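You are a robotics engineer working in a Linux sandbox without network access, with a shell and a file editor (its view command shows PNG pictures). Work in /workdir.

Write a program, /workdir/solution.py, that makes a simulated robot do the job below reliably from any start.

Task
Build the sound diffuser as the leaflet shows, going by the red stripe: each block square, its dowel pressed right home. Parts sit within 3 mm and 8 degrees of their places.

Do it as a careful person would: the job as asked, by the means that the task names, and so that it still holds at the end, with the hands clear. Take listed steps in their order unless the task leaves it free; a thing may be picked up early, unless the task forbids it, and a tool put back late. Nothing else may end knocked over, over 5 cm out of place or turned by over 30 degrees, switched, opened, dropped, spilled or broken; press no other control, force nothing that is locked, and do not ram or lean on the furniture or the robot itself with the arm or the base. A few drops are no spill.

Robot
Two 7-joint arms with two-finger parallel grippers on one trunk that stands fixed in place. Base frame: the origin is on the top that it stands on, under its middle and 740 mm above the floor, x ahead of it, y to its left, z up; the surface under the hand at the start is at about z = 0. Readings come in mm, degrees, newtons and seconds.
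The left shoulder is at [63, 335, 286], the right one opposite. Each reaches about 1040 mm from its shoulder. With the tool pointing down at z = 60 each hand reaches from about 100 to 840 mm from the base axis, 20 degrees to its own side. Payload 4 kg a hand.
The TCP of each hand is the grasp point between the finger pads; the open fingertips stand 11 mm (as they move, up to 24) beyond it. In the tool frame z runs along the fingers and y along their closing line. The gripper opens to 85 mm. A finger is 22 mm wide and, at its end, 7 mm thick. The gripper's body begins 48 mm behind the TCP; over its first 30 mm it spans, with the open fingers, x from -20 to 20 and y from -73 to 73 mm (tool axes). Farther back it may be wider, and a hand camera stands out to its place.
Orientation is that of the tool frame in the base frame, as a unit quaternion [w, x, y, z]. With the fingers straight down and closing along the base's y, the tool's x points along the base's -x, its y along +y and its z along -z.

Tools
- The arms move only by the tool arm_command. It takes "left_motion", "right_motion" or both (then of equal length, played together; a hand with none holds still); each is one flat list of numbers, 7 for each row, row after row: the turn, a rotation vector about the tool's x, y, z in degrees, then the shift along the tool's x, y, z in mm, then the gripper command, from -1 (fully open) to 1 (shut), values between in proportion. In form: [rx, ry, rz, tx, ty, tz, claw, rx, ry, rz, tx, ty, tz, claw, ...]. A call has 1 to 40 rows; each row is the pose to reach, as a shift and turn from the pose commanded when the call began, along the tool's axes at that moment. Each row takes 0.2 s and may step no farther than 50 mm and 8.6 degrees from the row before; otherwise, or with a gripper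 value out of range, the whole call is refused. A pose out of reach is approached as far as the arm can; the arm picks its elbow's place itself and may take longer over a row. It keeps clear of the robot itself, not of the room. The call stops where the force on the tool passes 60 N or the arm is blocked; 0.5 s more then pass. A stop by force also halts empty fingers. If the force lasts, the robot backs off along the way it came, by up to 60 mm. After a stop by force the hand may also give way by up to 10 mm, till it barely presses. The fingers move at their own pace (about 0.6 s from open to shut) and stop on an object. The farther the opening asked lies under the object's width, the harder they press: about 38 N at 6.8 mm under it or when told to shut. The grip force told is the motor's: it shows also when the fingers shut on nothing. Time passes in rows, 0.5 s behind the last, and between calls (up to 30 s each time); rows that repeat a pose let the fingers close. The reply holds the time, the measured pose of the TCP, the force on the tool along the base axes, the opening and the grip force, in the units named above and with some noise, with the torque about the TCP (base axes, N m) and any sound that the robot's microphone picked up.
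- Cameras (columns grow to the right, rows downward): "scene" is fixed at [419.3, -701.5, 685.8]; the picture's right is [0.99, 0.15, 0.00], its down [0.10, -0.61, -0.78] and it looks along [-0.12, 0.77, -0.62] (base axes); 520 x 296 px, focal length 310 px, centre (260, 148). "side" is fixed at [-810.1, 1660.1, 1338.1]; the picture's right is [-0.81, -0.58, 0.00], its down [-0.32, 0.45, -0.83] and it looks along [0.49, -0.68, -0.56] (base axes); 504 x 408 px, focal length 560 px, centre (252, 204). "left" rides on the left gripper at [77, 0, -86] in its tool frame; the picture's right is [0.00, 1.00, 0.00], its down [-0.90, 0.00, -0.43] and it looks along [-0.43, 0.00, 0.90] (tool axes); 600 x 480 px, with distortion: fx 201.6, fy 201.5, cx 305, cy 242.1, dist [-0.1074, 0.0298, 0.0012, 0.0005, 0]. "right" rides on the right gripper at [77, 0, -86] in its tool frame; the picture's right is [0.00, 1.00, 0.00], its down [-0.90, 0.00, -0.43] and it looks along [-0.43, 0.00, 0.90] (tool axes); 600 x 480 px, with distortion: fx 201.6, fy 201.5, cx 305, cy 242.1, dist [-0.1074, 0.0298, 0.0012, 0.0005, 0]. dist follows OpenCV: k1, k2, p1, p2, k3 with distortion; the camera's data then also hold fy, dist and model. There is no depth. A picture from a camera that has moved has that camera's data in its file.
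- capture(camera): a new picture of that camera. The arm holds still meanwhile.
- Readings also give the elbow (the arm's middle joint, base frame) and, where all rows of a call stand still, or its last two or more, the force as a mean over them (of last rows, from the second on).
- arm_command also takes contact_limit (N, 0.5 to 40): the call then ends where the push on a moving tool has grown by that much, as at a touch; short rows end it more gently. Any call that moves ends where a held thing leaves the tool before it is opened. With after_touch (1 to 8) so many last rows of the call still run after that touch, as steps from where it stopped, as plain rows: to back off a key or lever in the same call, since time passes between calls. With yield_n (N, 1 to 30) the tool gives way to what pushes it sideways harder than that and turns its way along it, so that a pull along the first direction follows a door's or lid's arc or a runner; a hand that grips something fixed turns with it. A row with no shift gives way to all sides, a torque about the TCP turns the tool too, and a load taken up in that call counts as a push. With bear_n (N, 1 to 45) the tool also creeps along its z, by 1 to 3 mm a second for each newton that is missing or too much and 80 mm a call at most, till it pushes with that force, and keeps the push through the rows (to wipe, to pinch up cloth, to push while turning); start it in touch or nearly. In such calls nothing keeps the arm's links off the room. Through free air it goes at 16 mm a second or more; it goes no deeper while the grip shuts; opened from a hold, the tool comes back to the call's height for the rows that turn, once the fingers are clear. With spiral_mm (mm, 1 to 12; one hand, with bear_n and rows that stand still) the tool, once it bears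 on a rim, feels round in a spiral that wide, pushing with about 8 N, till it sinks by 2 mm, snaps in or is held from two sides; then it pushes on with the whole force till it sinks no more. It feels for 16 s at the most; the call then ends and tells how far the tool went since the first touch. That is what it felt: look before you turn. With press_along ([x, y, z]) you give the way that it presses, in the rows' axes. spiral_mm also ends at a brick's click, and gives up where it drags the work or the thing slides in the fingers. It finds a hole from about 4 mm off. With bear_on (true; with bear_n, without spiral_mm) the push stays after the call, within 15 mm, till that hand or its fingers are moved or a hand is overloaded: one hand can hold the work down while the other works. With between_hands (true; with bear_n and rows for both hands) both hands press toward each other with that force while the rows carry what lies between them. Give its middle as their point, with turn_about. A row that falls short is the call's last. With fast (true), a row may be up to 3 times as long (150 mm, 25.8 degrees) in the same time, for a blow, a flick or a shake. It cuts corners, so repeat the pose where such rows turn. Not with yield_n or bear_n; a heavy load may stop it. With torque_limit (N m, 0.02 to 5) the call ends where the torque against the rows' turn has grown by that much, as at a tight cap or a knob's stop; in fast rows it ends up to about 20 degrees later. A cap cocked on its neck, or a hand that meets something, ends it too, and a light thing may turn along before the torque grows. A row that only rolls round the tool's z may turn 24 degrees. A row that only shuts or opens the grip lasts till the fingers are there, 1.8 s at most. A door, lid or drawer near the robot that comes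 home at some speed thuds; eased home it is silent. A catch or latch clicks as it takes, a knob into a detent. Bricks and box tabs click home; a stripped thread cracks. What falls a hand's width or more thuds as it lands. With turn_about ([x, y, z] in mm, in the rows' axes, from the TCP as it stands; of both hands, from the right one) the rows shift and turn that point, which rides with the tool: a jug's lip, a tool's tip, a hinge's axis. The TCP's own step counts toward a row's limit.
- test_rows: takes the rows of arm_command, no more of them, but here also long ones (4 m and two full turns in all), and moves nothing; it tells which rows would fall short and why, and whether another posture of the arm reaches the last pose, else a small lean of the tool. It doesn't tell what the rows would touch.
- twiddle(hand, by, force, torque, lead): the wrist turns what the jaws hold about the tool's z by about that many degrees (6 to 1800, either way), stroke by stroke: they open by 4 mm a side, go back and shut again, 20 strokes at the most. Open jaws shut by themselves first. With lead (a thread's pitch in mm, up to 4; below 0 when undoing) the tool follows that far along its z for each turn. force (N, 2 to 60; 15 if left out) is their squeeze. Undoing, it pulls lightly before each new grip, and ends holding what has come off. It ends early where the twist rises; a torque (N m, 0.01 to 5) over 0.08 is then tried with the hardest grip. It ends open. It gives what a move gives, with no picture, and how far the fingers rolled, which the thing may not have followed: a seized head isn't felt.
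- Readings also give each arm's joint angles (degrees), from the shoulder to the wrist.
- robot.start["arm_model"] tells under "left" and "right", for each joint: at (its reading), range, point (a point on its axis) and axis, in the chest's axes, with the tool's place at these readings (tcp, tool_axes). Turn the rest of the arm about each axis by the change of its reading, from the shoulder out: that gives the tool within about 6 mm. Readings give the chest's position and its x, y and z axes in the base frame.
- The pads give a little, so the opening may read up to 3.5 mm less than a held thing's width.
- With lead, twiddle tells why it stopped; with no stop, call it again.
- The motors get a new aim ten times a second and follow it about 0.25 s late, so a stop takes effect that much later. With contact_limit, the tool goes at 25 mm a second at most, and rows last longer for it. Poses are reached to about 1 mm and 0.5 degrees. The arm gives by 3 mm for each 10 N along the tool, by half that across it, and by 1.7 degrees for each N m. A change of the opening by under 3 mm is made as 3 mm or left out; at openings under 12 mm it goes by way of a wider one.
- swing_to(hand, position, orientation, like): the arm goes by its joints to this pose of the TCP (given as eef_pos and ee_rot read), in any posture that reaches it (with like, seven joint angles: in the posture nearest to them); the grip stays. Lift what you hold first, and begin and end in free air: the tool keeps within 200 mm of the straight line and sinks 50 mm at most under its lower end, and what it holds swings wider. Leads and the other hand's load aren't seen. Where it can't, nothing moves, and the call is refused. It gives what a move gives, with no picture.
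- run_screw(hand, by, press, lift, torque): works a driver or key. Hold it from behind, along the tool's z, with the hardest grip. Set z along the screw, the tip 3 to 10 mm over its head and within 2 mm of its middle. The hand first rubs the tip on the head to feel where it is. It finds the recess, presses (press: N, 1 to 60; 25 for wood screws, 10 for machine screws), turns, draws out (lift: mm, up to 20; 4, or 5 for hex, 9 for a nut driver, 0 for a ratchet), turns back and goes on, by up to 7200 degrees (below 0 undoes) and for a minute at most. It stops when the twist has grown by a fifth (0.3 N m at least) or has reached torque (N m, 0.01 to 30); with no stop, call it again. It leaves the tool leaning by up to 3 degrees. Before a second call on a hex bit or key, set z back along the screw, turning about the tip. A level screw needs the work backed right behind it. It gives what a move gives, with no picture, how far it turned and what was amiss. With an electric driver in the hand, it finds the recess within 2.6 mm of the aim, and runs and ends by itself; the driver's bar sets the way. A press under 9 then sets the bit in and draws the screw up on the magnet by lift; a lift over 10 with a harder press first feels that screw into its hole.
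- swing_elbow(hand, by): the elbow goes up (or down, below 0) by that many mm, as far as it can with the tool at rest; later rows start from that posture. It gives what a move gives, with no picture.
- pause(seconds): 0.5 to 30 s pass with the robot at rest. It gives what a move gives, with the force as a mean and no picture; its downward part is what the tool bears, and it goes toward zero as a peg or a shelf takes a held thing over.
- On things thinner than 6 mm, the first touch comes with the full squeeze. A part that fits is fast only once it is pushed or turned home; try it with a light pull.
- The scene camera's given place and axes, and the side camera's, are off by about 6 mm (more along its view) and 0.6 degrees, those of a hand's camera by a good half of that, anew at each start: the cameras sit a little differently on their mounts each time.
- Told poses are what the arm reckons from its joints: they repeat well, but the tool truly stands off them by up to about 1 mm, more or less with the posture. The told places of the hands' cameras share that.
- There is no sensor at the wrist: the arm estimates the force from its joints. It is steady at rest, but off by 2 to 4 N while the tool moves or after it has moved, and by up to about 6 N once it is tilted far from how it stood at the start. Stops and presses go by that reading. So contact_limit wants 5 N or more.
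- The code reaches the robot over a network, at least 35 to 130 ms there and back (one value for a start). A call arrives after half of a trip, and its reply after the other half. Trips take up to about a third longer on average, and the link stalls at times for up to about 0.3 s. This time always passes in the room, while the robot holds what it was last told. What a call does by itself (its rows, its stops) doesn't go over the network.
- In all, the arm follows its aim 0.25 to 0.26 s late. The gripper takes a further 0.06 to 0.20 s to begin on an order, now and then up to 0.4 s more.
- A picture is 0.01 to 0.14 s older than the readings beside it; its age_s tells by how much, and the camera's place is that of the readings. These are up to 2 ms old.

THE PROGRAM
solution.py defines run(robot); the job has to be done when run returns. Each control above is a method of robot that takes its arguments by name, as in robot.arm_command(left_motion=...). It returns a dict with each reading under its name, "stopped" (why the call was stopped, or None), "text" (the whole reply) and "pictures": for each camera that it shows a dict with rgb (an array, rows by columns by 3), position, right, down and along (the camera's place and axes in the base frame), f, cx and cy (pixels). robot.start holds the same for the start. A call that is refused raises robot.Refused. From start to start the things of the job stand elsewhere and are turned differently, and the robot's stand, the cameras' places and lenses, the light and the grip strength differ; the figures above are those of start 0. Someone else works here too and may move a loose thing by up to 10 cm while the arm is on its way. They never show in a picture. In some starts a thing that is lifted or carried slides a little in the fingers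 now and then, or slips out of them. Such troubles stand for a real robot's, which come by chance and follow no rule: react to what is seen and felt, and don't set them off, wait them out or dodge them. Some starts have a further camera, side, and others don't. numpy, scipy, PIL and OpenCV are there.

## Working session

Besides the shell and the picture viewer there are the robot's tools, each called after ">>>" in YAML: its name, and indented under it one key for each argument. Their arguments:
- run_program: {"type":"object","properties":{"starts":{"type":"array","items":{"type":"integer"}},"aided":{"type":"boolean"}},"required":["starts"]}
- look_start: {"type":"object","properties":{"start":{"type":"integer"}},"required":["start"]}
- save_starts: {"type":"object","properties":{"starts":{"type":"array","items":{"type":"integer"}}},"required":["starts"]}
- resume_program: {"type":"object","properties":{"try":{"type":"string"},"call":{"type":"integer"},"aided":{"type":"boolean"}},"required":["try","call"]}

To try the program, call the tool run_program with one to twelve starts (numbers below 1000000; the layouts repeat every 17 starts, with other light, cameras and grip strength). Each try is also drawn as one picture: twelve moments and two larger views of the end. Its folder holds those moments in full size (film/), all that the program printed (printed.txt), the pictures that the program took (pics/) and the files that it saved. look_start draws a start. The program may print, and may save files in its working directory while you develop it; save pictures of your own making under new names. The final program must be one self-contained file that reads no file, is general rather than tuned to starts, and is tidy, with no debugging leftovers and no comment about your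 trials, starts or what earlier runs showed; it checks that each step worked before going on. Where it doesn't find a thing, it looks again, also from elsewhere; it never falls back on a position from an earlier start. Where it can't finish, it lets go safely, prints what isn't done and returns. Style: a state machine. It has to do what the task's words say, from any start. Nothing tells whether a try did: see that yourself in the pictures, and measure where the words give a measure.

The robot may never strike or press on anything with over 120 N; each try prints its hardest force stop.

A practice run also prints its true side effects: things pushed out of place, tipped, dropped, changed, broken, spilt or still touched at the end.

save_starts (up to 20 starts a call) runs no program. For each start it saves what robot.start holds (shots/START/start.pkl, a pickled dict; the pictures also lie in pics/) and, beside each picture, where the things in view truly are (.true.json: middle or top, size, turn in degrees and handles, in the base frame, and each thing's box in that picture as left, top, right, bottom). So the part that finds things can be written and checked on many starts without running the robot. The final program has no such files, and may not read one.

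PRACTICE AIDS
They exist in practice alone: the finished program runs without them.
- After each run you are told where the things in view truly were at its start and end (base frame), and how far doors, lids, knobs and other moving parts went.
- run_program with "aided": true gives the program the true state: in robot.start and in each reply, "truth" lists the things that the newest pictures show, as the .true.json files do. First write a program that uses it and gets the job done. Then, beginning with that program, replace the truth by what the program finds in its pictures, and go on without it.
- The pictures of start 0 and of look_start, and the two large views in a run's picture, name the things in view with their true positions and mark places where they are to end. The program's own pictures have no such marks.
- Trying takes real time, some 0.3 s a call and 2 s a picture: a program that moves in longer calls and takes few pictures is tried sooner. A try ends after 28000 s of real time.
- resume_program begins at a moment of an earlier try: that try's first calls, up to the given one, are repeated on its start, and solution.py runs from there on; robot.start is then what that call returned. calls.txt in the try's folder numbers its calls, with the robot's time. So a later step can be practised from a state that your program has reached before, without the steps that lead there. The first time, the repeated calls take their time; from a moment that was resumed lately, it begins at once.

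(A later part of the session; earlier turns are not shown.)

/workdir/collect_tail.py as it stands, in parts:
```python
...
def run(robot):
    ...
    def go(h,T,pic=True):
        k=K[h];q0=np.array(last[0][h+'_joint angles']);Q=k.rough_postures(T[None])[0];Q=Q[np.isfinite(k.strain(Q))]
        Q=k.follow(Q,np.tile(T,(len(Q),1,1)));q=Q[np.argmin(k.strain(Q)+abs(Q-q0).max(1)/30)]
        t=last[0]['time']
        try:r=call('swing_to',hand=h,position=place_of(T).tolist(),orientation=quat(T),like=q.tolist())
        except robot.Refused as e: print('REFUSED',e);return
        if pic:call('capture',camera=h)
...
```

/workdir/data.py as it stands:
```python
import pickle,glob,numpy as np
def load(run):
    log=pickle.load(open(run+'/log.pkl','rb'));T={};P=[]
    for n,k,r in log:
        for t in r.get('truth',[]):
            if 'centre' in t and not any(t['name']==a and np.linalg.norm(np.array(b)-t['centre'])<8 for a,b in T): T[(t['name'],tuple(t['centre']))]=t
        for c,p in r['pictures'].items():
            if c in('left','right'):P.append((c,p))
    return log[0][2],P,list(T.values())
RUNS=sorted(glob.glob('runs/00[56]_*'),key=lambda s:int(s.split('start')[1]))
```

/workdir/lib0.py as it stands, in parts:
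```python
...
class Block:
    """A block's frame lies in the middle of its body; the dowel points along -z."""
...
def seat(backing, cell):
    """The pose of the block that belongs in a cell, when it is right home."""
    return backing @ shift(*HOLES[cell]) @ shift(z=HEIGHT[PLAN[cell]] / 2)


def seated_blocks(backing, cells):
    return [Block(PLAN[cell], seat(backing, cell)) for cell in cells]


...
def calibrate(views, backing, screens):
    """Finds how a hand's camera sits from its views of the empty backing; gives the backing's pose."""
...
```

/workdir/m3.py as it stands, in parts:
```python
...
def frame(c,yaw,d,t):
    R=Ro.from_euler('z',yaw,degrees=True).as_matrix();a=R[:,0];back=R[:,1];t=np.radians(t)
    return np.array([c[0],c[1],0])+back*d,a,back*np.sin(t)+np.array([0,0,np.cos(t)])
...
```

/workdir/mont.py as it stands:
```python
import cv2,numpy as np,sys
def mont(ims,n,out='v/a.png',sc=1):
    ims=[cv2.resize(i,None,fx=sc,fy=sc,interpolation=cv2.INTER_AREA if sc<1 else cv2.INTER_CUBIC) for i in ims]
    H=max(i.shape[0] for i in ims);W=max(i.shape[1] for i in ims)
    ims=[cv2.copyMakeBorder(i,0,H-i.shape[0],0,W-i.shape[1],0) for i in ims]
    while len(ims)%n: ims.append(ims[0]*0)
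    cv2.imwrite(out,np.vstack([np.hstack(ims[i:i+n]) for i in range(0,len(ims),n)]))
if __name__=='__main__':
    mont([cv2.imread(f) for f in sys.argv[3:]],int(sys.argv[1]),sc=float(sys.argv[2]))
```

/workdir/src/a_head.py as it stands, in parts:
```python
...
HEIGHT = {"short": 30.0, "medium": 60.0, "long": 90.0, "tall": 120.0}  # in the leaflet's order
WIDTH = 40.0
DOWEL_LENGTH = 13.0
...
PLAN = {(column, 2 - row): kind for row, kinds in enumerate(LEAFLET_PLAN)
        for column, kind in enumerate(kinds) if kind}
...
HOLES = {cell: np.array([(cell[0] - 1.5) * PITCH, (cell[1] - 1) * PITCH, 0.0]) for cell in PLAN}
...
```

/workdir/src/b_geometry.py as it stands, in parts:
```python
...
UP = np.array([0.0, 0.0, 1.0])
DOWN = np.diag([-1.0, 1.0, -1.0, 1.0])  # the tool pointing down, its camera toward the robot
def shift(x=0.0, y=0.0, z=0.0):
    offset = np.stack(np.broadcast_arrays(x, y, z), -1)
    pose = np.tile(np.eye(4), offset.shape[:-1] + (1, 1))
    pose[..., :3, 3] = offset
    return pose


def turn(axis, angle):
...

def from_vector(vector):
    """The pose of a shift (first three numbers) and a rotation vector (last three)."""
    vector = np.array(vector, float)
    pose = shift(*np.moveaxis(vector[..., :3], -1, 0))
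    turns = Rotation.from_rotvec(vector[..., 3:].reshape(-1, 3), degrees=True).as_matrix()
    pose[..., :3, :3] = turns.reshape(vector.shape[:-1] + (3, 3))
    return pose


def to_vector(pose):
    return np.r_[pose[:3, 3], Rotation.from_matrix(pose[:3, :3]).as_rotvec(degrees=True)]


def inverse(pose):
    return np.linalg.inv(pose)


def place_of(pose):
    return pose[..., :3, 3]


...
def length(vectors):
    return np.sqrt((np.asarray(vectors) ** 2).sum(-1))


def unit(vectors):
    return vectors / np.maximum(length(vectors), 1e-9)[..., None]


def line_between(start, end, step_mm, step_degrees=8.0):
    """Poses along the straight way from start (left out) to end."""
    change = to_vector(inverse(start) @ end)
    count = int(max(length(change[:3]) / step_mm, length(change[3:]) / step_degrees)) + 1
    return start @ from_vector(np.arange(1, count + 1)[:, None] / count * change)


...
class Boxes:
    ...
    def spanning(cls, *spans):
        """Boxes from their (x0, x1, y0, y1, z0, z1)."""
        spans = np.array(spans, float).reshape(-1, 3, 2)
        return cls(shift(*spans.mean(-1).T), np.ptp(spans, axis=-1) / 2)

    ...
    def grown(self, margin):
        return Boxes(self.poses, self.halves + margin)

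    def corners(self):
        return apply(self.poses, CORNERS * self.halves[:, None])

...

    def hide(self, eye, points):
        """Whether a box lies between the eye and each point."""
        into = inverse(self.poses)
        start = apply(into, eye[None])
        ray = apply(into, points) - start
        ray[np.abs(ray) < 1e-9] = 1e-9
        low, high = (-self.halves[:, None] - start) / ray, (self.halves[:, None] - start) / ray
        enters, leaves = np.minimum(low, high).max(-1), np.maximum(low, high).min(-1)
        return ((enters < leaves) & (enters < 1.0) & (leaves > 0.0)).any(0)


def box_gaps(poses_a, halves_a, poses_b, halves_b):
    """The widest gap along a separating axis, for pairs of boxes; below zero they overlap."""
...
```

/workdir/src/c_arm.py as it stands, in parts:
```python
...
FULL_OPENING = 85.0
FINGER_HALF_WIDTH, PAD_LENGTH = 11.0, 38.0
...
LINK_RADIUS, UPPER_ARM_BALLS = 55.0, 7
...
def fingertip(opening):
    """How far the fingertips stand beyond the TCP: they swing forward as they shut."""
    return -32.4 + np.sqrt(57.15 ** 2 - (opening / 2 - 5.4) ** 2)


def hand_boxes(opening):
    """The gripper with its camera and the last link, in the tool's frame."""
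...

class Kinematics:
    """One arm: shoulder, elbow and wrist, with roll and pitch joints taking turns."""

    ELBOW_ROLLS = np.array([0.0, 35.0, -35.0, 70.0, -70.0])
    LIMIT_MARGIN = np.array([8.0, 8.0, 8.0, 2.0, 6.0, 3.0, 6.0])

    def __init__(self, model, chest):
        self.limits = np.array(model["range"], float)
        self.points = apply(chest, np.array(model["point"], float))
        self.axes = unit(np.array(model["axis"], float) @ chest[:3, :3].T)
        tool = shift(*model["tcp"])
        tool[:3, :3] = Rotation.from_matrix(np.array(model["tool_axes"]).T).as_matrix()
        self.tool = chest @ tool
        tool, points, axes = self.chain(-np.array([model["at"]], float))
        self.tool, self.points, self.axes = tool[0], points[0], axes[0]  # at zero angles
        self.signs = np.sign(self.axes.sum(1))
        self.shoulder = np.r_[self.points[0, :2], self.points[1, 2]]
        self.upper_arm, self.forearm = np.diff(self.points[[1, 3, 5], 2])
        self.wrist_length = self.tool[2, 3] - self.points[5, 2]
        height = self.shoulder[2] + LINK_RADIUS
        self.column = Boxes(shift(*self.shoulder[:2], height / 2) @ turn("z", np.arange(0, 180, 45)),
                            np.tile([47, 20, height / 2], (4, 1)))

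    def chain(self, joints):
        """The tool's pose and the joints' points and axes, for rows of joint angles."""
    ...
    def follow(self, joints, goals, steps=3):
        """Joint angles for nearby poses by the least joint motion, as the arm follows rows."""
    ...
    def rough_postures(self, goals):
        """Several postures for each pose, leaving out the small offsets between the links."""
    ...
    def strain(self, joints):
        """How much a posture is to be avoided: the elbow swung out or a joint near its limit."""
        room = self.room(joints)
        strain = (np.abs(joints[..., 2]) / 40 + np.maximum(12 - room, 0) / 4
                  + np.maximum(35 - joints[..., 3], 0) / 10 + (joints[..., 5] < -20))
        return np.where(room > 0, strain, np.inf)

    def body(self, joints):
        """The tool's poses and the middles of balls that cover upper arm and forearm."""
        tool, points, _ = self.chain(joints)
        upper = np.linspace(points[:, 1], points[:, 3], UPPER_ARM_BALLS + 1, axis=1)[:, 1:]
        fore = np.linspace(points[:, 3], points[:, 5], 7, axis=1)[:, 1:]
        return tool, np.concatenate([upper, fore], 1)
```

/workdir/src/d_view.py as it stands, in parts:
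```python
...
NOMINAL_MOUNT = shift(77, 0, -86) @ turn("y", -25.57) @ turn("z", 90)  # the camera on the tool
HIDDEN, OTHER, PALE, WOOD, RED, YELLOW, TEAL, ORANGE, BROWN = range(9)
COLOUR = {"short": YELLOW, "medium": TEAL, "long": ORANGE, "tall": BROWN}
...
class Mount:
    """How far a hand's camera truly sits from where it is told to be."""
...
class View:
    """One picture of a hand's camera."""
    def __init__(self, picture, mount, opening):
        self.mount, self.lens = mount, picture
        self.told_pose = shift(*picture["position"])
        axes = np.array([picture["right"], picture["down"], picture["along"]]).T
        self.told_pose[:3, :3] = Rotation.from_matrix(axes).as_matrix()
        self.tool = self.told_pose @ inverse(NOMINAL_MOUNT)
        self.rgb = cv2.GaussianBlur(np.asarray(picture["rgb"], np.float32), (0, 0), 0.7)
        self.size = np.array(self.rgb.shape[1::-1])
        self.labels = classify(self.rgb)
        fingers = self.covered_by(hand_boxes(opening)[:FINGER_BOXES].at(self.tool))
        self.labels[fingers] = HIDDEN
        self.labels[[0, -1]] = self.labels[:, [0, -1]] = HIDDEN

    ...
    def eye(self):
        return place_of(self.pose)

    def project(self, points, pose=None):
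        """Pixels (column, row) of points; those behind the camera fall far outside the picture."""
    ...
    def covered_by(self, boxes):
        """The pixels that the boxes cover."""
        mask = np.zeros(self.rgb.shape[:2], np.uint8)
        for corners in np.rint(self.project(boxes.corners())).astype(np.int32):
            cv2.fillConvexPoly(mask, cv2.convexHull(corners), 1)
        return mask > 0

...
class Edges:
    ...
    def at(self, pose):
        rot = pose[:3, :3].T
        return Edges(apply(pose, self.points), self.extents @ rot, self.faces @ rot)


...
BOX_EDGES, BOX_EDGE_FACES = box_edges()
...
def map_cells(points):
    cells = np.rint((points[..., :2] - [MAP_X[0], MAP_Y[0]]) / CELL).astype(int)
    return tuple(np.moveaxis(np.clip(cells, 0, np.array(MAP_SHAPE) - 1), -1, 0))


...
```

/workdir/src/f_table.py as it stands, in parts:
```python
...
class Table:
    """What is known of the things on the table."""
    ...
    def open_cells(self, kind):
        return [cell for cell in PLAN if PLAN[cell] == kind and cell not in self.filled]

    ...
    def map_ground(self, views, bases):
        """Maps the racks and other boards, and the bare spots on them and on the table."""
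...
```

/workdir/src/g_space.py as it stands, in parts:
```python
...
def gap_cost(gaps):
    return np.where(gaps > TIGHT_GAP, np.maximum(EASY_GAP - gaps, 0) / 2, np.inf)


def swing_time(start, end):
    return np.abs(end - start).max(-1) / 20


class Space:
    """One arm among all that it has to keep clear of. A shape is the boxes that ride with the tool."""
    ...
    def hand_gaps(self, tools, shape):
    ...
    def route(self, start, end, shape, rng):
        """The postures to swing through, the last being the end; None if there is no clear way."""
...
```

```bash
cd /workdir && cat > src/h_motion.py <<'EOF'
# ---------------------------------------------------------------------------------- moving

class Hindered(Exception):
    """A step could not be done as planned."""


class Link:
    """The connection to the robot, with its newest readings."""

    def __init__(self, robot):
        self.robot, self.readings = robot, robot.start

    def call(self, control, **arguments):
        try:
            reply = getattr(self.robot, control)(**arguments)
        except self.robot.Refused as refusal:
            raise Hindered(f"{control} was refused: {refusal}") from refusal
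        if "left_eef_pos" in reply:
            self.readings = reply
        return reply


class Arm:
    def __init__(self, link, side):
        self.link, self.side, self.outward = link, side, 1 if side == "left" else -1
        start = link.readings
        chest = frame(start["chest position"], start["chest axes"])
        self.kinematics = Kinematics(start["arm_model"][side], chest)
        self.mount = Mount()
        self.claw = -1.0
        self.held = None  # the block between the fingers
        self.grip = None  # the tool's pose in that block's frame
        self.rest = self.kinematics.easiest_posture(self.own_side(*REST))

    def own_side(self, x, y, z, yaw):
        """A pose with the tool pointing down; y and yaw count outward."""
        return shift(x, self.outward * y, z) @ turn("z", self.outward * yaw) @ DOWN

    def reading(self, name):
        return np.array(self.link.readings[f"{self.side}_{name}"], float)

    @property
    def joints(self):
        return self.reading("joint angles")

    @property
    def opening(self):
        return float(np.clip(self.reading("opening"), 0, FULL_OPENING))

    @property
    def pose(self):
        axes = Rotation.from_quat(np.roll(self.reading("ee_rot"), -1)).as_matrix().T
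        return frame(self.reading("eef_pos"), axes)

    @property
    def grips_block(self):
        return self.claw > 0.9 and WIDTH - 5 < self.opening < WIDTH + 3

    @property
    def shape(self):
        load = Block(self.held.kind, inverse(self.grip)).boxes if self.held else Boxes()
        return hand_shape(self.opening) + load

    def boxes(self, joints):
        """The whole arm in a posture."""
        tool, balls = self.kinematics.body(joints[None])
        links = Boxes(shift(*balls[0].T), np.full(balls[0].shape, 0.9 * LINK_RADIUS))
        return self.shape.at(tool[0]) + links + self.kinematics.column

    def play(self, rows, **options):
        motion = [float(n) for row in rows for n in (*np.roll(to_vector(row), 3), self.claw)]
        return self.link.call("arm_command", **{f"{self.side}_motion": motion}, **options)

    def glide(self, goal, speed, **options):
        """Goes straight to a pose, at about so many mm a second."""
        change = inverse(self.pose) @ goal
        step = max(speed * ROW_SECONDS, length(place_of(change)) / 36)
        return self.play([*line_between(np.eye(4), change, step), change], **options)

    def feel(self, goal, speed=25.0, force=TOUCH_FORCE):
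        """Goes straight to a pose unless it touches something; tells whether it got there."""
        return not self.glide(goal, speed, contact_limit=force)["stopped"]

    def set_opening(self, opening):
        self.claw = 1 - 2 * opening / FULL_OPENING
        self.play(3 * [np.eye(4)])

    def swing(self, joints):
        goal = self.kinematics.chain(joints[None])[0][0]
        quaternion = np.roll(Rotation.from_matrix(goal[:3, :3]).as_quat(), 1)
        reply = self.link.call("swing_to", hand=self.side, position=place_of(goal).tolist(),
                               orientation=quaternion.tolist(), like=joints.tolist())
        if length(place_of(self.pose) - place_of(goal)) > 8:
            raise Hindered(f"the {self.side} arm fell short: {reply['stopped']}")

    def settle(self):
        self.link.call("pause", seconds=0.5)


EOF
cat > src/i_plan.py <<'EOF'
# ---------------------------------------------------------------------------------- planning

STAND_OFF, LIFT = 70.0, 35.0  # from where the hand goes in, and how far it lifts at least
APPROACH_OPENINGS, RELEASE_OPENING = (62.0, 50.0), 52.0
QUARTER_TURNS = turn("z", np.arange(0, 360, 90))


def grips_of(kind, for_seating):
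    """Poses of the tool in a block's frame, and their costs.

    To seat a block the fingers must stay above its neighbours, which are 30 mm lower at least.
    """
    top, pad = HEIGHT[kind] / 2, 12.0
    holds = []  # lean from the block's axis, height of the pads' middle, cost
    if for_seating:
        for lean, (depth, cost) in itertools.product(range(0, 91, 15), ((24, 0.0), (18, 1.5))):
            sine, cosine = np.sin(np.radians(lean)), np.cos(np.radians(lean))
            holds.append((lean, top - depth + FINGER_HALF_WIDTH * sine + pad * cosine,
                          cost + 0.6 * (lean / 30) ** 2))
    else:
        heights = np.arange(0, top - 10, 22)
        holds = [(lean, z, abs(z) / 30 + abs(lean - 90) / 60) for lean in range(0, 181, 30)
                 for z in np.union1d(heights, -heights)]
    grips, costs = [], []
    for (lean, z, cost), side in itertools.product(holds, (1, -1)):
        for aside in (0, 5, 10, 15, 20) if lean % 180 else (0,) if side > 0 else ():
            grips.append(shift(side * aside, 0, z) @ turn("y", side * lean) @ DOWN
                         @ shift(z=pad - fingertip(WIDTH)))
            costs.append(cost + (aside / 9) ** 2)
    return (QUARTER_TURNS[:, None] @ np.array(grips)).reshape(-1, 4, 4), np.tile(costs, 4)


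def lean_cost(tools):
    lean = np.degrees(np.arccos(np.clip(-tools[..., 2, 2], -1, 1)))
    return np.where(lean < 80, 1.2 * (lean / 45) ** 2, np.inf)


@dataclass
class Goals:
    """Poses to which a block may be lowered from so high above, and the cells they lie in."""
    poses: np.ndarray
    costs: np.ndarray
    cells: list
    height: float


@dataclass
class Placing:
    cost: float
    joints: np.ndarray  # above the goal
    goal: np.ndarray
    cell: tuple


@dataclass
class Job:
    cost: float
    arm: Arm
    block: Block
    grip: np.ndarray
    opening: float
    joints: np.ndarray  # at the stand-off
    placing: Placing


class Planner:
    def __init__(self, table, arms):
        self.table, self.arms = table, arms
        self.setbacks = []  # poses of the tool at which something went wrong

    def other(self, arm):
        return self.arms[arm is self.arms[0]]

    def space(self, arm, without=(), other_at_rest=True):
        other = self.other(arm)
        boxes = self.table.boxes(without) + other.boxes(other.rest if other_at_rest else other.joints)
        return Space(arm.kinematics, boxes, self.table.ground)

    def setback_cost(self, tools):
        return sum(3.0 * ((length(place_of(tools) - place_of(pose)) < 25)
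                          & ((tools[:, :3, :3] * pose[:3, :3]).sum((1, 2)) > 2.95))
                   for pose in self.setbacks)

    def picks(self, arm, block, tools, costs):
        """Ways to grip at these poses: the pose's index, the joints, the cost and the opening."""
        space, around = self.space(arm), self.space(arm, [block])
        costs = costs + lean_cost(tools) + self.setback_cost(tools)
        usable = np.flatnonzero(np.isfinite(costs))
        approach = tools[usable, None] @ shift(z=-STAND_OFF * np.array([1, 0.55, 0.25, 0]))
        lift = shift(z=LIFT * np.array([0, 0.5, 1])) @ tools[usable, None]
        by_opening = np.array([gap_cost(space.hand_gaps(approach, hand_shape(opening)).min(1))
                               for opening in APPROACH_OPENINGS])
        shut = gap_cost(around.hand_gaps(lift, hand_shape(WIDTH)).min(1))
        ways = np.concatenate([approach[:, [0, -1]], lift[:, -1:]], 1)
        way, joints, costs = space.postures(ways, costs[usable] + by_opening.min(0) + shut / 2,
                                            hand_shape(WIDTH))
        return usable[way], joints, costs, np.take(APPROACH_OPENINGS, by_opening.argmin(0)[way])

    def placings(self, arm, block, grips, goals):
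        """Ways to lower a block to a goal: the grip's index, the goal's, the joints and the cost."""
        space = self.space(arm, [block])
        tools = (goals.poses @ grips[:, None]).reshape(-1, 4, 4)
        costs = np.tile(goals.costs, len(grips)) + lean_cost(tools) / 4 + self.setback_cost(tools)
        usable = np.flatnonzero(np.isfinite(costs))
        ways = shift(z=goals.height * np.array([1, 0.7, 0.4, 0.15, 0])) @ tools[usable, None]
        gaps = np.minimum(space.hand_gaps(ways, hand_shape(RELEASE_OPENING)).min(1),
                          space.hand_gaps(tools[usable], hand_shape(WIDTH)))
        way, joints, costs = space.postures(ways[:, ::2], costs[usable] + gap_cost(gaps),
                                            hand_shape(WIDTH))
        return *np.divmod(usable[way], max(len(goals.poses), 1)), joints, costs

    def placing(self, arm, goals):
        """The best way to set down what the arm holds, or None."""
        _, goal, joints, costs = self.placings(arm, arm.held, arm.grip[None], goals)
        if not len(costs):
            return None
        costs = costs + swing_time(arm.joints, joints) / 5
        best = costs.argmin()
        return Placing(costs[best], joints[best], goals.poses[goal[best]], goals.cells[goal[best]])

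    def job(self, arm, block, goals):
        """The best way for an arm to pick a block and bring it to one of the goals, or None."""
        if not len(goals.poses) or self.lying_on(block):
            return None
        grips, costs = grips_of(block.kind, for_seating=goals.cells[0] is not None)
        grip, joints, costs, openings = self.picks(arm, block, block.pose @ grips, costs)
        costs = costs + swing_time(arm.joints, joints) / 8
        ranked = np.array(list(dict.fromkeys(grip[np.argsort(costs)])))
        best = None
        for batch in (ranked[i:i + 12] for i in range(0, len(ranked), 12)):
            if best and best.cost < costs[grip == batch[0]].min() + goals.costs.min() + 1:
                break
            held, goal, ends, end_costs = self.placings(arm, block, grips[batch], goals)
            totals = costs[:, None] + end_costs + swing_time(joints[:, None], ends) / 5
            totals[grip[:, None] != batch[held]] = np.inf
            if totals.size and (best is None or totals.min() < best.cost):
                i, j = np.unravel_index(totals.argmin(), totals.shape)
                placing = Placing(end_costs[j], ends[j], goals.poses[goal[j]], goals.cells[goal[j]])
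                best = Job(totals[i, j], arm, block, grips[grip[i]], openings[i], joints[i], placing)
        return best

    def best_job(self, block, goals):
        jobs = filter(None, (self.job(arm, block, goals) for arm in self.arms))
        return min(jobs, key=lambda job: job.cost, default=None)

    def loose_near(self, boxes, gap, apart_from):
        """The loose blocks that come closer than the gap to any of the boxes."""
        return [block for block in self.table.loose
                if block is not apart_from and block.boxes.gap_to(boxes) < gap]

    def lying_on(self, block):
        raised = block.body.grown(-4.0).at(shift(z=20))
        return [other for other in self.loose_near(raised, 0.0, block)
                if other.pose[2, 3] > block.pose[2, 3] + 10]

    def in_the_way(self, cell, block):
        """The loose blocks that lie where this one would go down into a cell."""
        side = WIDTH / 2
        shaft = Boxes.spanning((-side, side, -side, side, 0, 200)).at(shift(*HOLES[cell]))
        return self.loose_near(shaft.at(self.table.backing), 2.5, block)

    def seats(self, block, cells):
        cells = [cell for cell in cells if not self.in_the_way(cell, block)]
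        poses = np.reshape([seat(self.table.backing, cell) @ QUARTER_TURNS for cell in cells], (-1, 4, 4))
        highest = max([HEIGHT[PLAN[cell]] for cell in self.table.filled], default=10.0)
        return Goals(poses, np.zeros(len(poses)), [cell for cell in cells for _ in QUARTER_TURNS],
                     highest + DOWEL_LENGTH + SWING_GAP + 4)

    def resting_places(self, block, slant=0.0, away_from=None):
        """Bare places on which the block can be laid so that it is easily gripped for seating."""
        lying = turn("z", np.arange(0, 360, 30)) @ turn("y", 90 - slant)
        shape = Block(block.kind, np.eye(4)).boxes
        low = shape.at(lying[0]).corners()[..., 2].min()
        poses = (shift(*(self.table.spots - low * UP).T)[:, None] @ lying).reshape(-1, 4, 4)
        room = self.space(self.arms[0], [block]).hand_gaps(shift(z=14) @ poses, shape.grown(10.0))
        poses = poses[room > 2]
        if away_from is not None:
            poses = poses[length(place_of(poses) - away_from) > 170]
        grips, costs = grips_of(block.kind, for_seating=True)
        handy = ((np.abs(grips[:, 0, 2] + 0.7) < 0.05) & (costs < 1.7) & (costs > 1.5))
        tools = (poses[:, None] @ turn("y", slant) @ grips[handy]).reshape(-1, 4, 4)
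        ease = np.full(len(poses), 20.0)
        for arm in self.arms:
            tool, _, costs, _ = self.picks(arm, block, tools, np.zeros(len(tools)))
            np.minimum.at(ease, tool // handy.sum(), costs)
        best = np.argsort(ease)[:24]
        poses = (poses[best, None] @ QUARTER_TURNS).reshape(-1, 4, 4)
        return Goals(poses, np.repeat(ease[best], 4), len(poses) * [None], 45.0)

    def next_seating(self, kind):
        """The easiest job out of the best way to share a kind's open cells among its blocks."""
        blocks = [block for block in self.table.loose if block.kind == kind]
        cells = self.table.open_cells(kind)
        jobs = {(block, cell): self.best_job(block, self.seats(block, [cell]))
                for block in blocks for cell in cells}
        shares = [[jobs[pair] for pair in zip(blocks, order) if jobs[pair]]
                  for order in itertools.permutations(cells)]
        best = min(shares, key=lambda share: (-len(share), sum(job.cost for job in share)))
        return min(best, key=lambda job: job.cost, default=None)

    def next_shifting(self, kind):
        """A job that lays a block down elsewhere, when none of the kind can be seated as it lies."""
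        blocks = [block for block in self.table.loose if block.kind == kind]
        cells = self.table.open_cells(kind)
        shifts = [(other, place_of(self.table.backing)) for cell in cells
                  for other in self.in_the_way(cell, None)]
        shifts += [(other, place_of(block.pose)) for block in blocks for other in self.lying_on(block)]
        shifts += [(block, None) for block in blocks]
        crowded = blocks + seated_blocks(self.table.backing, cells)
        shifts += [(other, place_of(block.pose)) for gap in (20, 70) for block in crowded
                   for other in self.loose_near(block.body, gap, block)]
        for block, away_from in sorted(shifts, key=lambda shifted: shifted[0].times_shifted):
            job = self.best_job(block, self.resting_places(block, away_from=away_from))
            if job:
                return job
        return None


EOF
python3 - <<'EOF'
def sub(f,a,b,n=1):
    p='/workdir/src/'+f;s=open(p).read();assert s.count(a)>=1,(f,a);open(p,'w').write(s.replace(a,b))
sub('b_geometry.py','''def from_vector(vector):''','''def frame(position, axes):
    pose = shift(*position)
    pose[:3, :3] = Rotation.from_matrix(np.transpose(axes)).as_matrix()
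    return pose


def from_vector(vector):''')
sub('b_geometry.py','''    def hide(self''','''    def gap_to(self, other):
        a, b = np.indices((len(self.poses), len(other.poses))).reshape(2, -1)
        return box_gaps(self.poses[a], self.halves[a], other.poses[b], other.halves[b]).min()

    def hide(self''')
sub('c_arm.py','''        tool = shift(*model["tcp"])
        tool[:3, :3] = Rotation.from_matrix(np.array(model["tool_axes"]).T).as_matrix()
        self.tool = chest @ tool
''','''        self.tool = chest @ frame(model["tcp"], model["tool_axes"])
''')
sub('c_arm.py','''class Kinematics:''','''def hand_shape(opening):
    """The hand with some room to spare around all but its fingertips."""
    return hand_boxes(opening).grown(np.array(2 * [0, 0, 1, 3] + 5 * [6])[:, None])


class Kinematics:''')
sub('c_arm.py','''    def body(self, joints):''','''    def easiest_posture(self, goal):
        postures = self.rough_postures(goal[None])[0]
        return self.follow(postures[[self.strain(postures).argmin()]], goal[None])[0]

    def body(self, joints):''')
sub('d_view.py','''        self.told_pose = shift(*picture["position"])
        axes = np.array([picture["right"], picture["down"], picture["along"]]).T
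        self.told_pose[:3, :3] = Rotation.from_matrix(axes).as_matrix()
''','''        self.told_pose = frame(picture["position"], [picture[axis] for axis in CAMERA_AXES])
''')
sub('d_view.py','''HIDDEN, OTHER''','''CAMERA_AXES = ("right", "down", "along")
HIDDEN, OTHER''')
sub('d_view.py','''        for corners in np.rint(self.project(boxes.corners())).astype(np.int32):
            cv2.fillConvexPoly(mask, cv2.convexHull(corners), 1)
''','''        corners = boxes.corners()
        edges = np.linspace(corners[:, BOX_EDGES[:, 0]], corners[:, BOX_EDGES[:, 1]], 5, axis=1)
        for points in edges.reshape(-1, 60, 3):
            ahead = points[unit(points - self.eye) @ self.pose[:3, 2] > 0.2]
            if len(ahead):
                outline = cv2.convexHull(np.rint(self.project(ahead)).astype(np.int32))
                cv2.fillConvexPoly(mask, outline, 1)
''')
sub('h_motion.py','''class Hindered''','''ROW_SECONDS = 0.2
TOUCH_FORCE = 8.0
REST = (280, 520, 330, 70)  # where an idle hand waits: x, y, z and yaw, counted outward


class Hindered''')
EOF
cat > ed.py <<'EOF'
def sub(f,a,b):
    import glob
    p=glob.glob('/workdir/src/'+f+'*')[0];s=open(p).read();assert s.count(a)==1,(f,a,s.count(a));open(p,'w').write(s.replace(a,b))
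EOF
cat > t_ground.py <<'EOF'
import os;os.system('cat src/[a-i]_*.py > lib1.py')
from lib1 import *
from data import *
from mont import mont
import time
L=pickle.load(open('layouts.pkl','rb'));ims=[];out={}
for run,(am,b,l,bl,T) in L.items():
    st,P,T=load(run);M={h:Mount() for h in('left','right')}
    V=[View(p,M[c],85) for c,p in P]
    for h in M: calibrate([v for v in V if v.mount is M[h]],b,Boxes())
    class R: start=st
    arms=[Arm(Link(R),h) for h in M]
    t=Table(b,l,[Block(*k) for k in bl]);t0=time.time()
    t.map_ground(V,arms[0].kinematics.column+arms[1].kinematics.column);print(time.time()-t0,len(t.spots))
    im=cv2.cvtColor((t.ground*6+60).astype(np.uint8),cv2.COLOR_GRAY2BGR)
    for c in t.boxes().corners(): cv2.polylines(im,[cv2.convexHull(np.transpose(map_cells(c))[:,::-1].astype(np.int32))],True,(0,255,255))
    for s in np.transpose(map_cells(t.spots)): cv2.circle(im,(int(s[1]),int(s[0])),2,(0,0,255),-1)
    ims.append(im);out[run]=({k:v for k,v in st.items() if k!='pictures'},b,l,bl,t.ground,t.spots)
mont(ims,4);pickle.dump(out,open('tables.pkl','wb'))
EOF
python3 t_ground.py
```

```text
0.3667283058166504 24
0.28244495391845703 24
0.2644162178039551 24
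0.2620229721069336 24
0.26194095611572266 24
0.26146507263183594 24
0.28746724128723145 24
0.28386402130126953 24
0.24029970169067383 24
0.24427509307861328 24
0.2399430274963379 24
0.286146879196167 24
0.26126694679260254 24
0.24578237533569336 24
```

View /workdir/v/a.png

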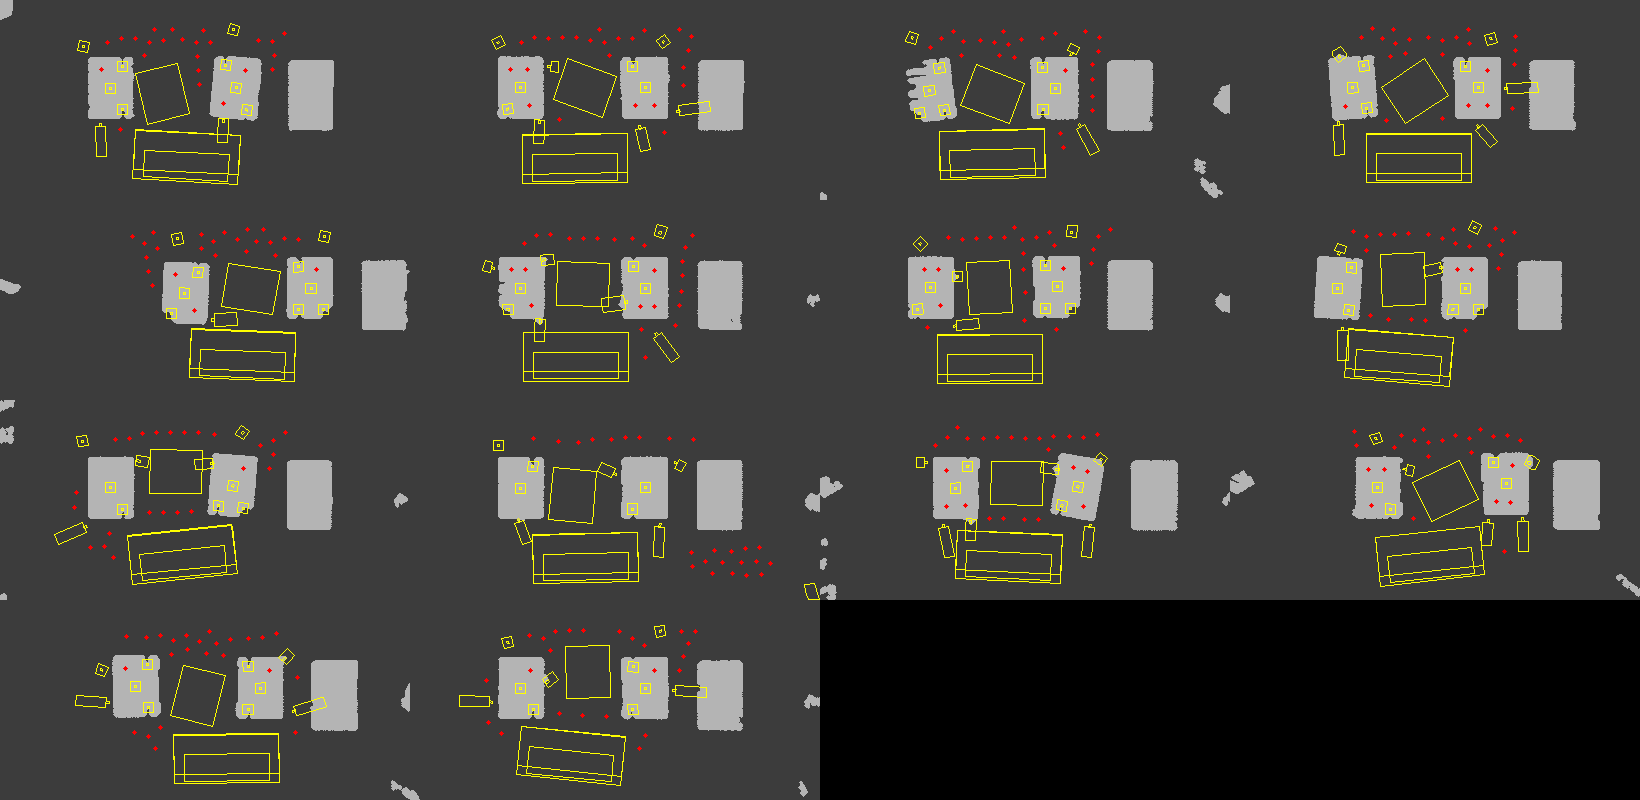

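```bash
cd /workdir && python3 - <<'EOF'
from ed import sub
sub('e_','''    views: list = field(default_factory=list)
''','''    views: list = field(default_factory=list)
    times_shifted: int = 0
''')
EOF
cat > t_plan.py <<'EOF'
import os;os.environ['OMP_NUM_THREADS']=os.environ['OPENBLAS_NUM_THREADS']='1'
from lib1 import *
import time,pickle,sys
np.set_printoptions(precision=0,suppress=True,linewidth=200)
L=pickle.load(open('tables.pkl','rb'));rng=np.random.default_rng(0)
def setq(a,q,o=None):
    a.link.readings[a.side+'_joint angles']=q
    if o: a.link.readings[a.side+'_opening']=o
for n,(run,(st,b,l,bl,g,sp)) in enumerate(L.items()):
    if sys.argv[1] in 'ab':
        if n%2!='ab'.index(sys.argv[1]): continue
    elif run.split('start')[1] not in sys.argv[1:]: continue
    class R: start=st
    link=Link(R);arms=[Arm(link,h) for h in('left','right')]
    t=Table(b,l,[Block(*k) for k in bl if k[1][0,3]<700],[],g,sp);P=Planner(t,arms);t0=time.time()
    for a in arms:setq(a,a.rest)
    print('==',run);s=''
    for kind in HEIGHT:
      for _ in range(8):
        if not [k for k in t.loose if k.kind==kind]:break
        j=P.next_seating(kind) or P.next_shifting(kind)
        if not j: print('   STUCK',[(k.kind,place_of(k.pose),100*k.pose[:3,2]) for k in t.loose if k.kind==kind]);t.loose=[k for k in t.loose if k.kind!=kind];break
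        a=j.arm;setq(P.other(a),P.other(a).rest);setq(a,a.joints,j.opening)
        r1=P.space(a).route(a.joints,j.joints,a.shape,rng);T1=swing_time(a.joints,j.joints)
        tool=j.block.pose@j.grip;q=a.kinematics.follow(a.kinematics.follow(j.joints[None],tool[None]),(shift(z=45)@tool)[None])[0]
        t.loose.remove(j.block);a.held=j.block;a.grip=j.grip;setq(a,q,40)
        r2=P.space(a).route(q,j.placing.joints,a.shape,rng);a.held=None;setq(a,j.placing.joints,52)
        n1,n2=[None if r is None else len(r) for r in(r1,r2)]
        s+=f' {a.side[0]}{j.cost:.0f}'
        if j.cost>9 or not n1 or not n2 or not j.placing.cell:
            print('  ',kind,place_of(j.block.pose),100*j.block.pose[:3,2],a.side,f'cost {j.cost:.1f}/{j.placing.cost:.1f} phi {np.degrees(np.arccos(-j.grip[2,2])):.0f} cam {j.grip[2,0]:.1f} lean {np.degrees(np.arccos(-tool[2,2])):.0f} open {j.opening}',j.placing.cell or place_of(j.placing.goal),n1,n2,f'{T1:.0f}s {swing_time(q,j.placing.joints):.0f}s',j.joints)
        if j.placing.cell:t.filled.append(j.placing.cell)
        else: j.block.pose=j.placing.goal;j.block.times_shifted+=1;t.loose.append(j.block)
    print('  ',s,f'{time.time()-t0:.0f}s',flush=True)
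EOF
cat src/[a-i]_*.py > lib1.py; (timeout 550 python3 t_plan.py a > pa.txt 2>&1 & timeout 550 python3 t_plan.py b > pb.txt 2>&1; wait); cat pa.txt pb.txt
```

```text
== runs/005_start1
    r2 l2 r4 r1 r1 r0 r1 l3 l1 r9 37s
== runs/006_start3
   short [134. 193.  19.] [-91.  41.   2.] right cost 23.4/22.1 phi 90 cam -1.0 lean 1 open 62.0 [116. -68.  20.] 2 2 4s 2s [  81.   41.   -0.   87.   -1.   52. -104.]
   short [116. -68.  20.] [-100.    0.    0.] left cost 21.1/20.0 phi 90 cam 1.0 lean 0 open 62.0 [116. -68.  20.] 2 1 6s 0s [ 82.  28.   0. 112.  -0.  40.  98.]
   short [116. -68.  20.] [-100.    0.    0.] left cost 20.4/20.0 phi 90 cam 1.0 lean 0 open 62.0 [116. -68.  20.] 1 1 0s 0s [ 82.  28.   0. 112.  -0.  40.  98.]
   short [116. -68.  20.] [-100.    0.    0.] left cost 20.4/20.0 phi 90 cam 1.0 lean 0 open 62.0 [116. -68.  20.] 1 1 0s 0s [ 82.  28.   0. 112.  -0.  40.  98.]
   short [116. -68.  20.] [-100.    0.    0.] left cost 20.4/20.0 phi 90 cam 1.0 lean 0 open 62.0 [116. -68.  20.] 1 1 0s 0s [ 82.  28.   0. 112.  -0.  40.  98.]
   short [116. -68.  20.] [-100.    0.    0.] left cost 20.4/20.0 phi 90 cam 1.0 lean 0 open 62.0 [116. -68.  20.] 1 1 0s 0s [ 82.  28.   0. 112.  -0.  40.  98.]
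   tall [498. 249.  19.] [88. 48.  0.] left cost 21.1/20.0 phi 90 cam -1.0 lean 0 open 62.0 [ 100. -180.   20.] 1 3 3s 4s [ 10.  33.   0. 104.  -0.  43. 141.]
   tall [ 100. -180.   20.] [ 50. -87.   0.] left cost 20.1/20.0 phi 90 cam -1.0 lean 0 open 62.0 [ 100. -180.   20.] 1 1 0s 0s [ 85.  40.   0.  90.  -0.  51. 155.]
   tall [ 100. -180.   20.] [ 50. -87.   0.] left cost 20.1/20.0 phi 90 cam -1.0 lean 0 open 62.0 [ 100. -180.   20.] 1 1 0s 0s [ 85.  40.   0.  90.  -0.  51. 155.]
   tall [ 100. -180.   20.] [ 50. -87.   0.] left cost 20.1/20.0 phi 90 cam -1.0 lean 0 open 62.0 [ 100. -180.   20.] 1 1 0s 0s [ 85.  40.   0.  90.  -0.  51. 155.]
   tall [ 100. -180.   20.] [ 50. -87.   0.] left cost 20.1/20.0 phi 90 cam -1.0 lean 0 open 62.0 [ 100. -180.   20.] 1 1 0s 0s [ 85.  40.   0.  90.  -0.  51. 155.]
   tall [ 100. -180.   20.] [ 50. -87.   0.] left cost 20.1/20.0 phi 90 cam -1.0 lean 0 open 62.0 [ 100. -180.   20.] 1 1 0s 0s [ 85.  40.   0.  90.  -0.  51. 155.]
   tall [ 100. -180.   20.] [ 50. -87.   0.] left cost 20.1/20.0 phi 90 cam -1.0 lean 0 open 62.0 [ 100. -180.   20.] 1 1 0s 0s [ 85.  40.   0.  90.  -0.  51. 155.]
    l3 r6 r23 l21 l20 l20 l20 l20 l1 r4 r1 l1 r1 r1 l21 l20 l20 l20 l20 l20 l20 51s
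== runs/006_start5
   long [415.  82.  20.] [ -4. 100.  -2.] right cost 23.7/20.0 phi 90 cam 1.0 lean 19 open 62.0 [ 96. 128.  20.] 2 3 7s 1s [ 60.  35.  -0. 103.  29.  36.  10.]
   long [ 96. 128.  20.] [  0. 100.   0.] right cost 20.1/20.0 phi 90 cam 1.0 lean 0 open 62.0 [ 96. 128.  20.] 1 1 0s 0s [ 85.  34.  -0. 101.   0.  45.   5.]
   long [ 96. 128.  20.] [  0. 100.   0.] right cost 20.1/20.0 phi 90 cam 1.0 lean 0 open 62.0 [ 96. 128.  20.] 1 1 0s 0s [ 85.  34.  -0. 101.   0.  45.   5.]
   long [ 96. 128.  20.] [  0. 100.   0.] right cost 20.1/20.0 phi 90 cam 1.0 lean 0 open 62.0 [ 96. 128.  20.] 1 1 0s 0s [ 85.  34.  -0. 101.   0.  45.   5.]
   long [ 96. 128.  20.] [  0. 100.   0.] right cost 20.1/20.0 phi 90 cam 1.0 lean 0 open 62.0 [ 96. 128.  20.] 1 1 0s 0s [ 85.  34.  -0. 101.   0.  45.   5.]
   long [ 96. 128.  20.] [  0. 100.   0.] right cost 20.1/20.0 phi 90 cam 1.0 lean 0 open 62.0 [ 96. 128.  20.] 1 1 0s 0s [ 85.  34.  -0. 101.   0.  45.   5.]
    l2 r2 l4 l1 r1 l1 l1 r24 r20 r20 r20 r20 r20 l1 r1 43s
== runs/006_start8
   long [ 437. -231.   20.] [ -9. 100.  -0.] right cost 12.1/2.0 phi 45 cam 0.7 lean 45 open 50.0 (3, 1) 1 2 6s 6s [50. 51.  0. 88. 32. 77. 27.]
    r2 l3 r7 r1 l2 l1 l1 r12 l1 r1 37s
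== runs/006_start10
   short [193.  -7.  38.] [ 10. -91.  40.] right cost 21.7/20.0 phi 90 cam -1.0 lean 24 open 62.0 [ 388. -224.   20.] 1 2 7s 3s [74. 40.  0. 93.  6. 70. 18.]
   medium [ 375. -331.   65.] [ -0.  -0. 100.] right cost 25.9/21.7 phi 30 cam -0.5 lean 30 open 62.0 [ 472. -384.   20.] 1 2 1s 6s [ 33.  27.   0. 118.  30.  56.  35.]
   long [ 472. -384.   20.] [ 50. -87.   0.] right cost 10.5/2.7 phi 45 cam -0.7 lean 45 open 62.0 (3, 1) 1 2 3s 8s [-30.  65.   0.  54. -21. 101. 154.]
   tall [ 472. -540.   18.] [ 40. -92.  -1.] right cost 9.6/3.7 phi 60 cam -0.9 lean 30 open 62.0 (2, 2) 1 2 3s 10s [-41.  64.   0.  47. -13.  97. 156.]
    r2 l2 r22 r4 r2 r26 l6 l1 l1 r10 l1 r10 26s
== runs/006_start12
   medium [212.  96.  30.] [ -7. -89.  45.] right cost 9.1/0.8 phi 45 cam -0.7 lean 18 open 62.0 (2, 1) 1 2 4s 4s [ 64.  20.  -0. 125. -21.  20.  40.]
   tall [ 507. -315.   18.] [98. 19. -2.] left cost 26.6/21.0 phi 120 cam -0.9 lean 29 open 62.0 [  92. -168.   20.] 1 None 3s 4s [72. 75. -0. 20. 29. 82. 93.]
   tall [  92. -168.   20.] [100.   0.   0.] right cost 14.7/5.4 phi 60 cam 0.9 lean 30 open 62.0 (2, 2) 1 3 8s 7s [ 30.  27.   0. 128. -18.  52. -15.]
    l2 r3 r7 r1 r9 r1 r1 l5 l8 l27 r15 29s
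== runs/006_start14
   short [164. 325.  24.] [-49.  48.  73.] right cost 11.6/0.8 phi 45 cam -0.7 lean 2 open 62.0 (3, 2) 2 2 14s 5s [  79.   57.   -0.   49.   -2.   73. -123.]
    l2 l2 r12 r1 r2 r1 r1 l1 r6 l7 37s
== runs/005_start2
    r2 r4 r8 r1 l2 l1 r5 l6 r1 l7 30s
== runs/006_start4
    l2 r4 r7 r1 r2 r1 r1 l6 l6 r6 35s
== runs/006_start7
   long [355.  -8.  31.] [ 14. -99.  10.] left cost 25.5/20.0 phi 90 cam -1.0 lean 37 open 50.0 [  92. -184.   20.] 2 3 6s 4s [ 81.  33.   0. 125.  71.  39. 115.]
   tall [528. 203.  21.] [80. 60. -0.] left cost 21.1/20.0 phi 90 cam -1.0 lean 1 open 62.0 [  92. -128.   20.] 1 3 3s 4s [ 15.  36.   0.  96.  -1.  47. 129.]
   tall [  92. -128.   20.] [100.   0.   0.] left cost 20.1/20.0 phi 90 cam -1.0 lean 0 open 62.0 [  92. -128.   20.] 1 1 0s 0s [ 86.  34.   0. 101.  -0.  45.  94.]
   tall [  92. -128.   20.] [100.   0.   0.] left cost 20.1/20.0 phi 90 cam -1.0 lean 0 open 62.0 [  92. -128.   20.] 1 1 0s 0s [ 86.  34.   0. 101.  -0.  45.  94.]
   tall [  92. -128.   20.] [100.   0.   0.] left cost 20.1/20.0 phi 90 cam -1.0 lean 0 open 62.0 [  92. -128.   20.] 1 1 0s 0s [ 86.  34.   0. 101.  -0.  45.  94.]
   tall [  92. -128.   20.] [100.   0.   0.] left cost 20.1/20.0 phi 90 cam -1.0 lean 0 open 62.0 [  92. -128.   20.] 1 1 0s 0s [ 86.  34.   0. 101.  -0.  45.  94.]
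   tall [  92. -128.   20.] [100.   0.   0.] left cost 20.1/20.0 phi 90 cam -1.0 lean 0 open 62.0 [  92. -128.   20.] 1 1 0s 0s [ 86.  34.   0. 101.  -0.  45.  94.]
   tall [  92. -128.   20.] [100.   0.   0.] left cost 20.1/20.0 phi 90 cam -1.0 lean 0 open 62.0 [  92. -128.   20.] 1 1 0s 0s [ 86.  34.   0. 101.  -0.  45.  94.]
    r2 l4 r8 r1 l2 l1 r4 l26 l6 r1 l21 l20 l20 l20 l20 l20 l20 43s
== runs/006_start9
   STUCK [('short', array([ 132., -378.,   20.]), array([-94.,  33.,   1.]))]
   STUCK [('tall', array([ 519., -370.,   21.]), array([100.,   0.,  -0.]))]
    r2 l2 r2 r4 r1 l1 l1 l1 36s
== runs/006_start11
   medium [218. -35.  19.] [-40. -91.   0.] left cost 13.8/2.0 phi 60 cam 0.9 lean 30 open 62.0 (2, 1) 1 3 2s 6s [83. 48.  0. 79. 15. 80. 25.]
   STUCK [('long', array([ 468., -369.,   19.]), array([93., 36., -0.]))]
    l2 r4 l8 l2 l14 r1 r1 l7 26s
== runs/006_start13
   short [ 221. -102.   20.] [24. 97.  2.] right cost 9.2/0.8 phi 45 cam -0.7 lean 44 open 50.0 (3, 2) 2 2 15s 9s [  85.   57.   35.   86.  -13.   87. -150.]
   long [475. 208.  20.] [100.  -8.  -0.] right cost 32.0/20.1 phi 120 cam -0.9 lean 30 open 62.0 [ 92. 136.  20.] 1 3 2s 5s [71. 55. -0. 64. 34. 62. 89.]
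   long [ 92. 136.  20.] [-50. -87.   0.] right cost 20.3/20.0 phi 90 cam -1.0 lean 0 open 62.0 [ 92. 136.  20.] 2 1 2s 0s [ 86.  35.  -0.  99.   0.  46. -26.]
   long [ 92. 136.  20.] [-50. -87.   0.] right cost 20.1/20.0 phi 90 cam -1.0 lean 0 open 62.0 [ 92. 136.  20.] 1 1 0s 0s [ 86.  35.  -0.  99.   0.  46. -26.]
   long [ 92. 136.  20.] [-50. -87.   0.] right cost 20.1/20.0 phi 90 cam -1.0 lean 0 open 62.0 [ 92. 136.  20.] 1 1 0s 0s [ 86.  35.  -0.  99.   0.  46. -26.]
   long [ 92. 136.  20.] [-50. -87.   0.] right cost 20.1/20.0 phi 90 cam -1.0 lean 0 open 62.0 [ 92. 136.  20.] 1 1 0s 0s [ 86.  35.  -0.  99.   0.  46. -26.]
   long [ 92. 136.  20.] [-50. -87.   0.] right cost 20.1/20.0 phi 90 cam -1.0 lean 0 open 62.0 [ 92. 136.  20.] 1 1 0s 0s [ 86.  35.  -0.  99.   0.  46. -26.]
    l3 l5 r9 r1 r2 r1 r1 r32 r20 r20 r20 r20 r20 l7 28s
== runs/006_start15
   tall [ 344. -564.   21.] [  -3. -100.   -3.] right cost 21.0/20.0 phi 90 cam -1.0 lean 1 open 62.0 [ 400. -132.   20.] 1 2 2s 4s [-41.  26.  -0. 117.  -2.  37. 131.]
    r2 l4 r6 r1 r1 r1 l1 r1 l7 r21 r7 35s
```

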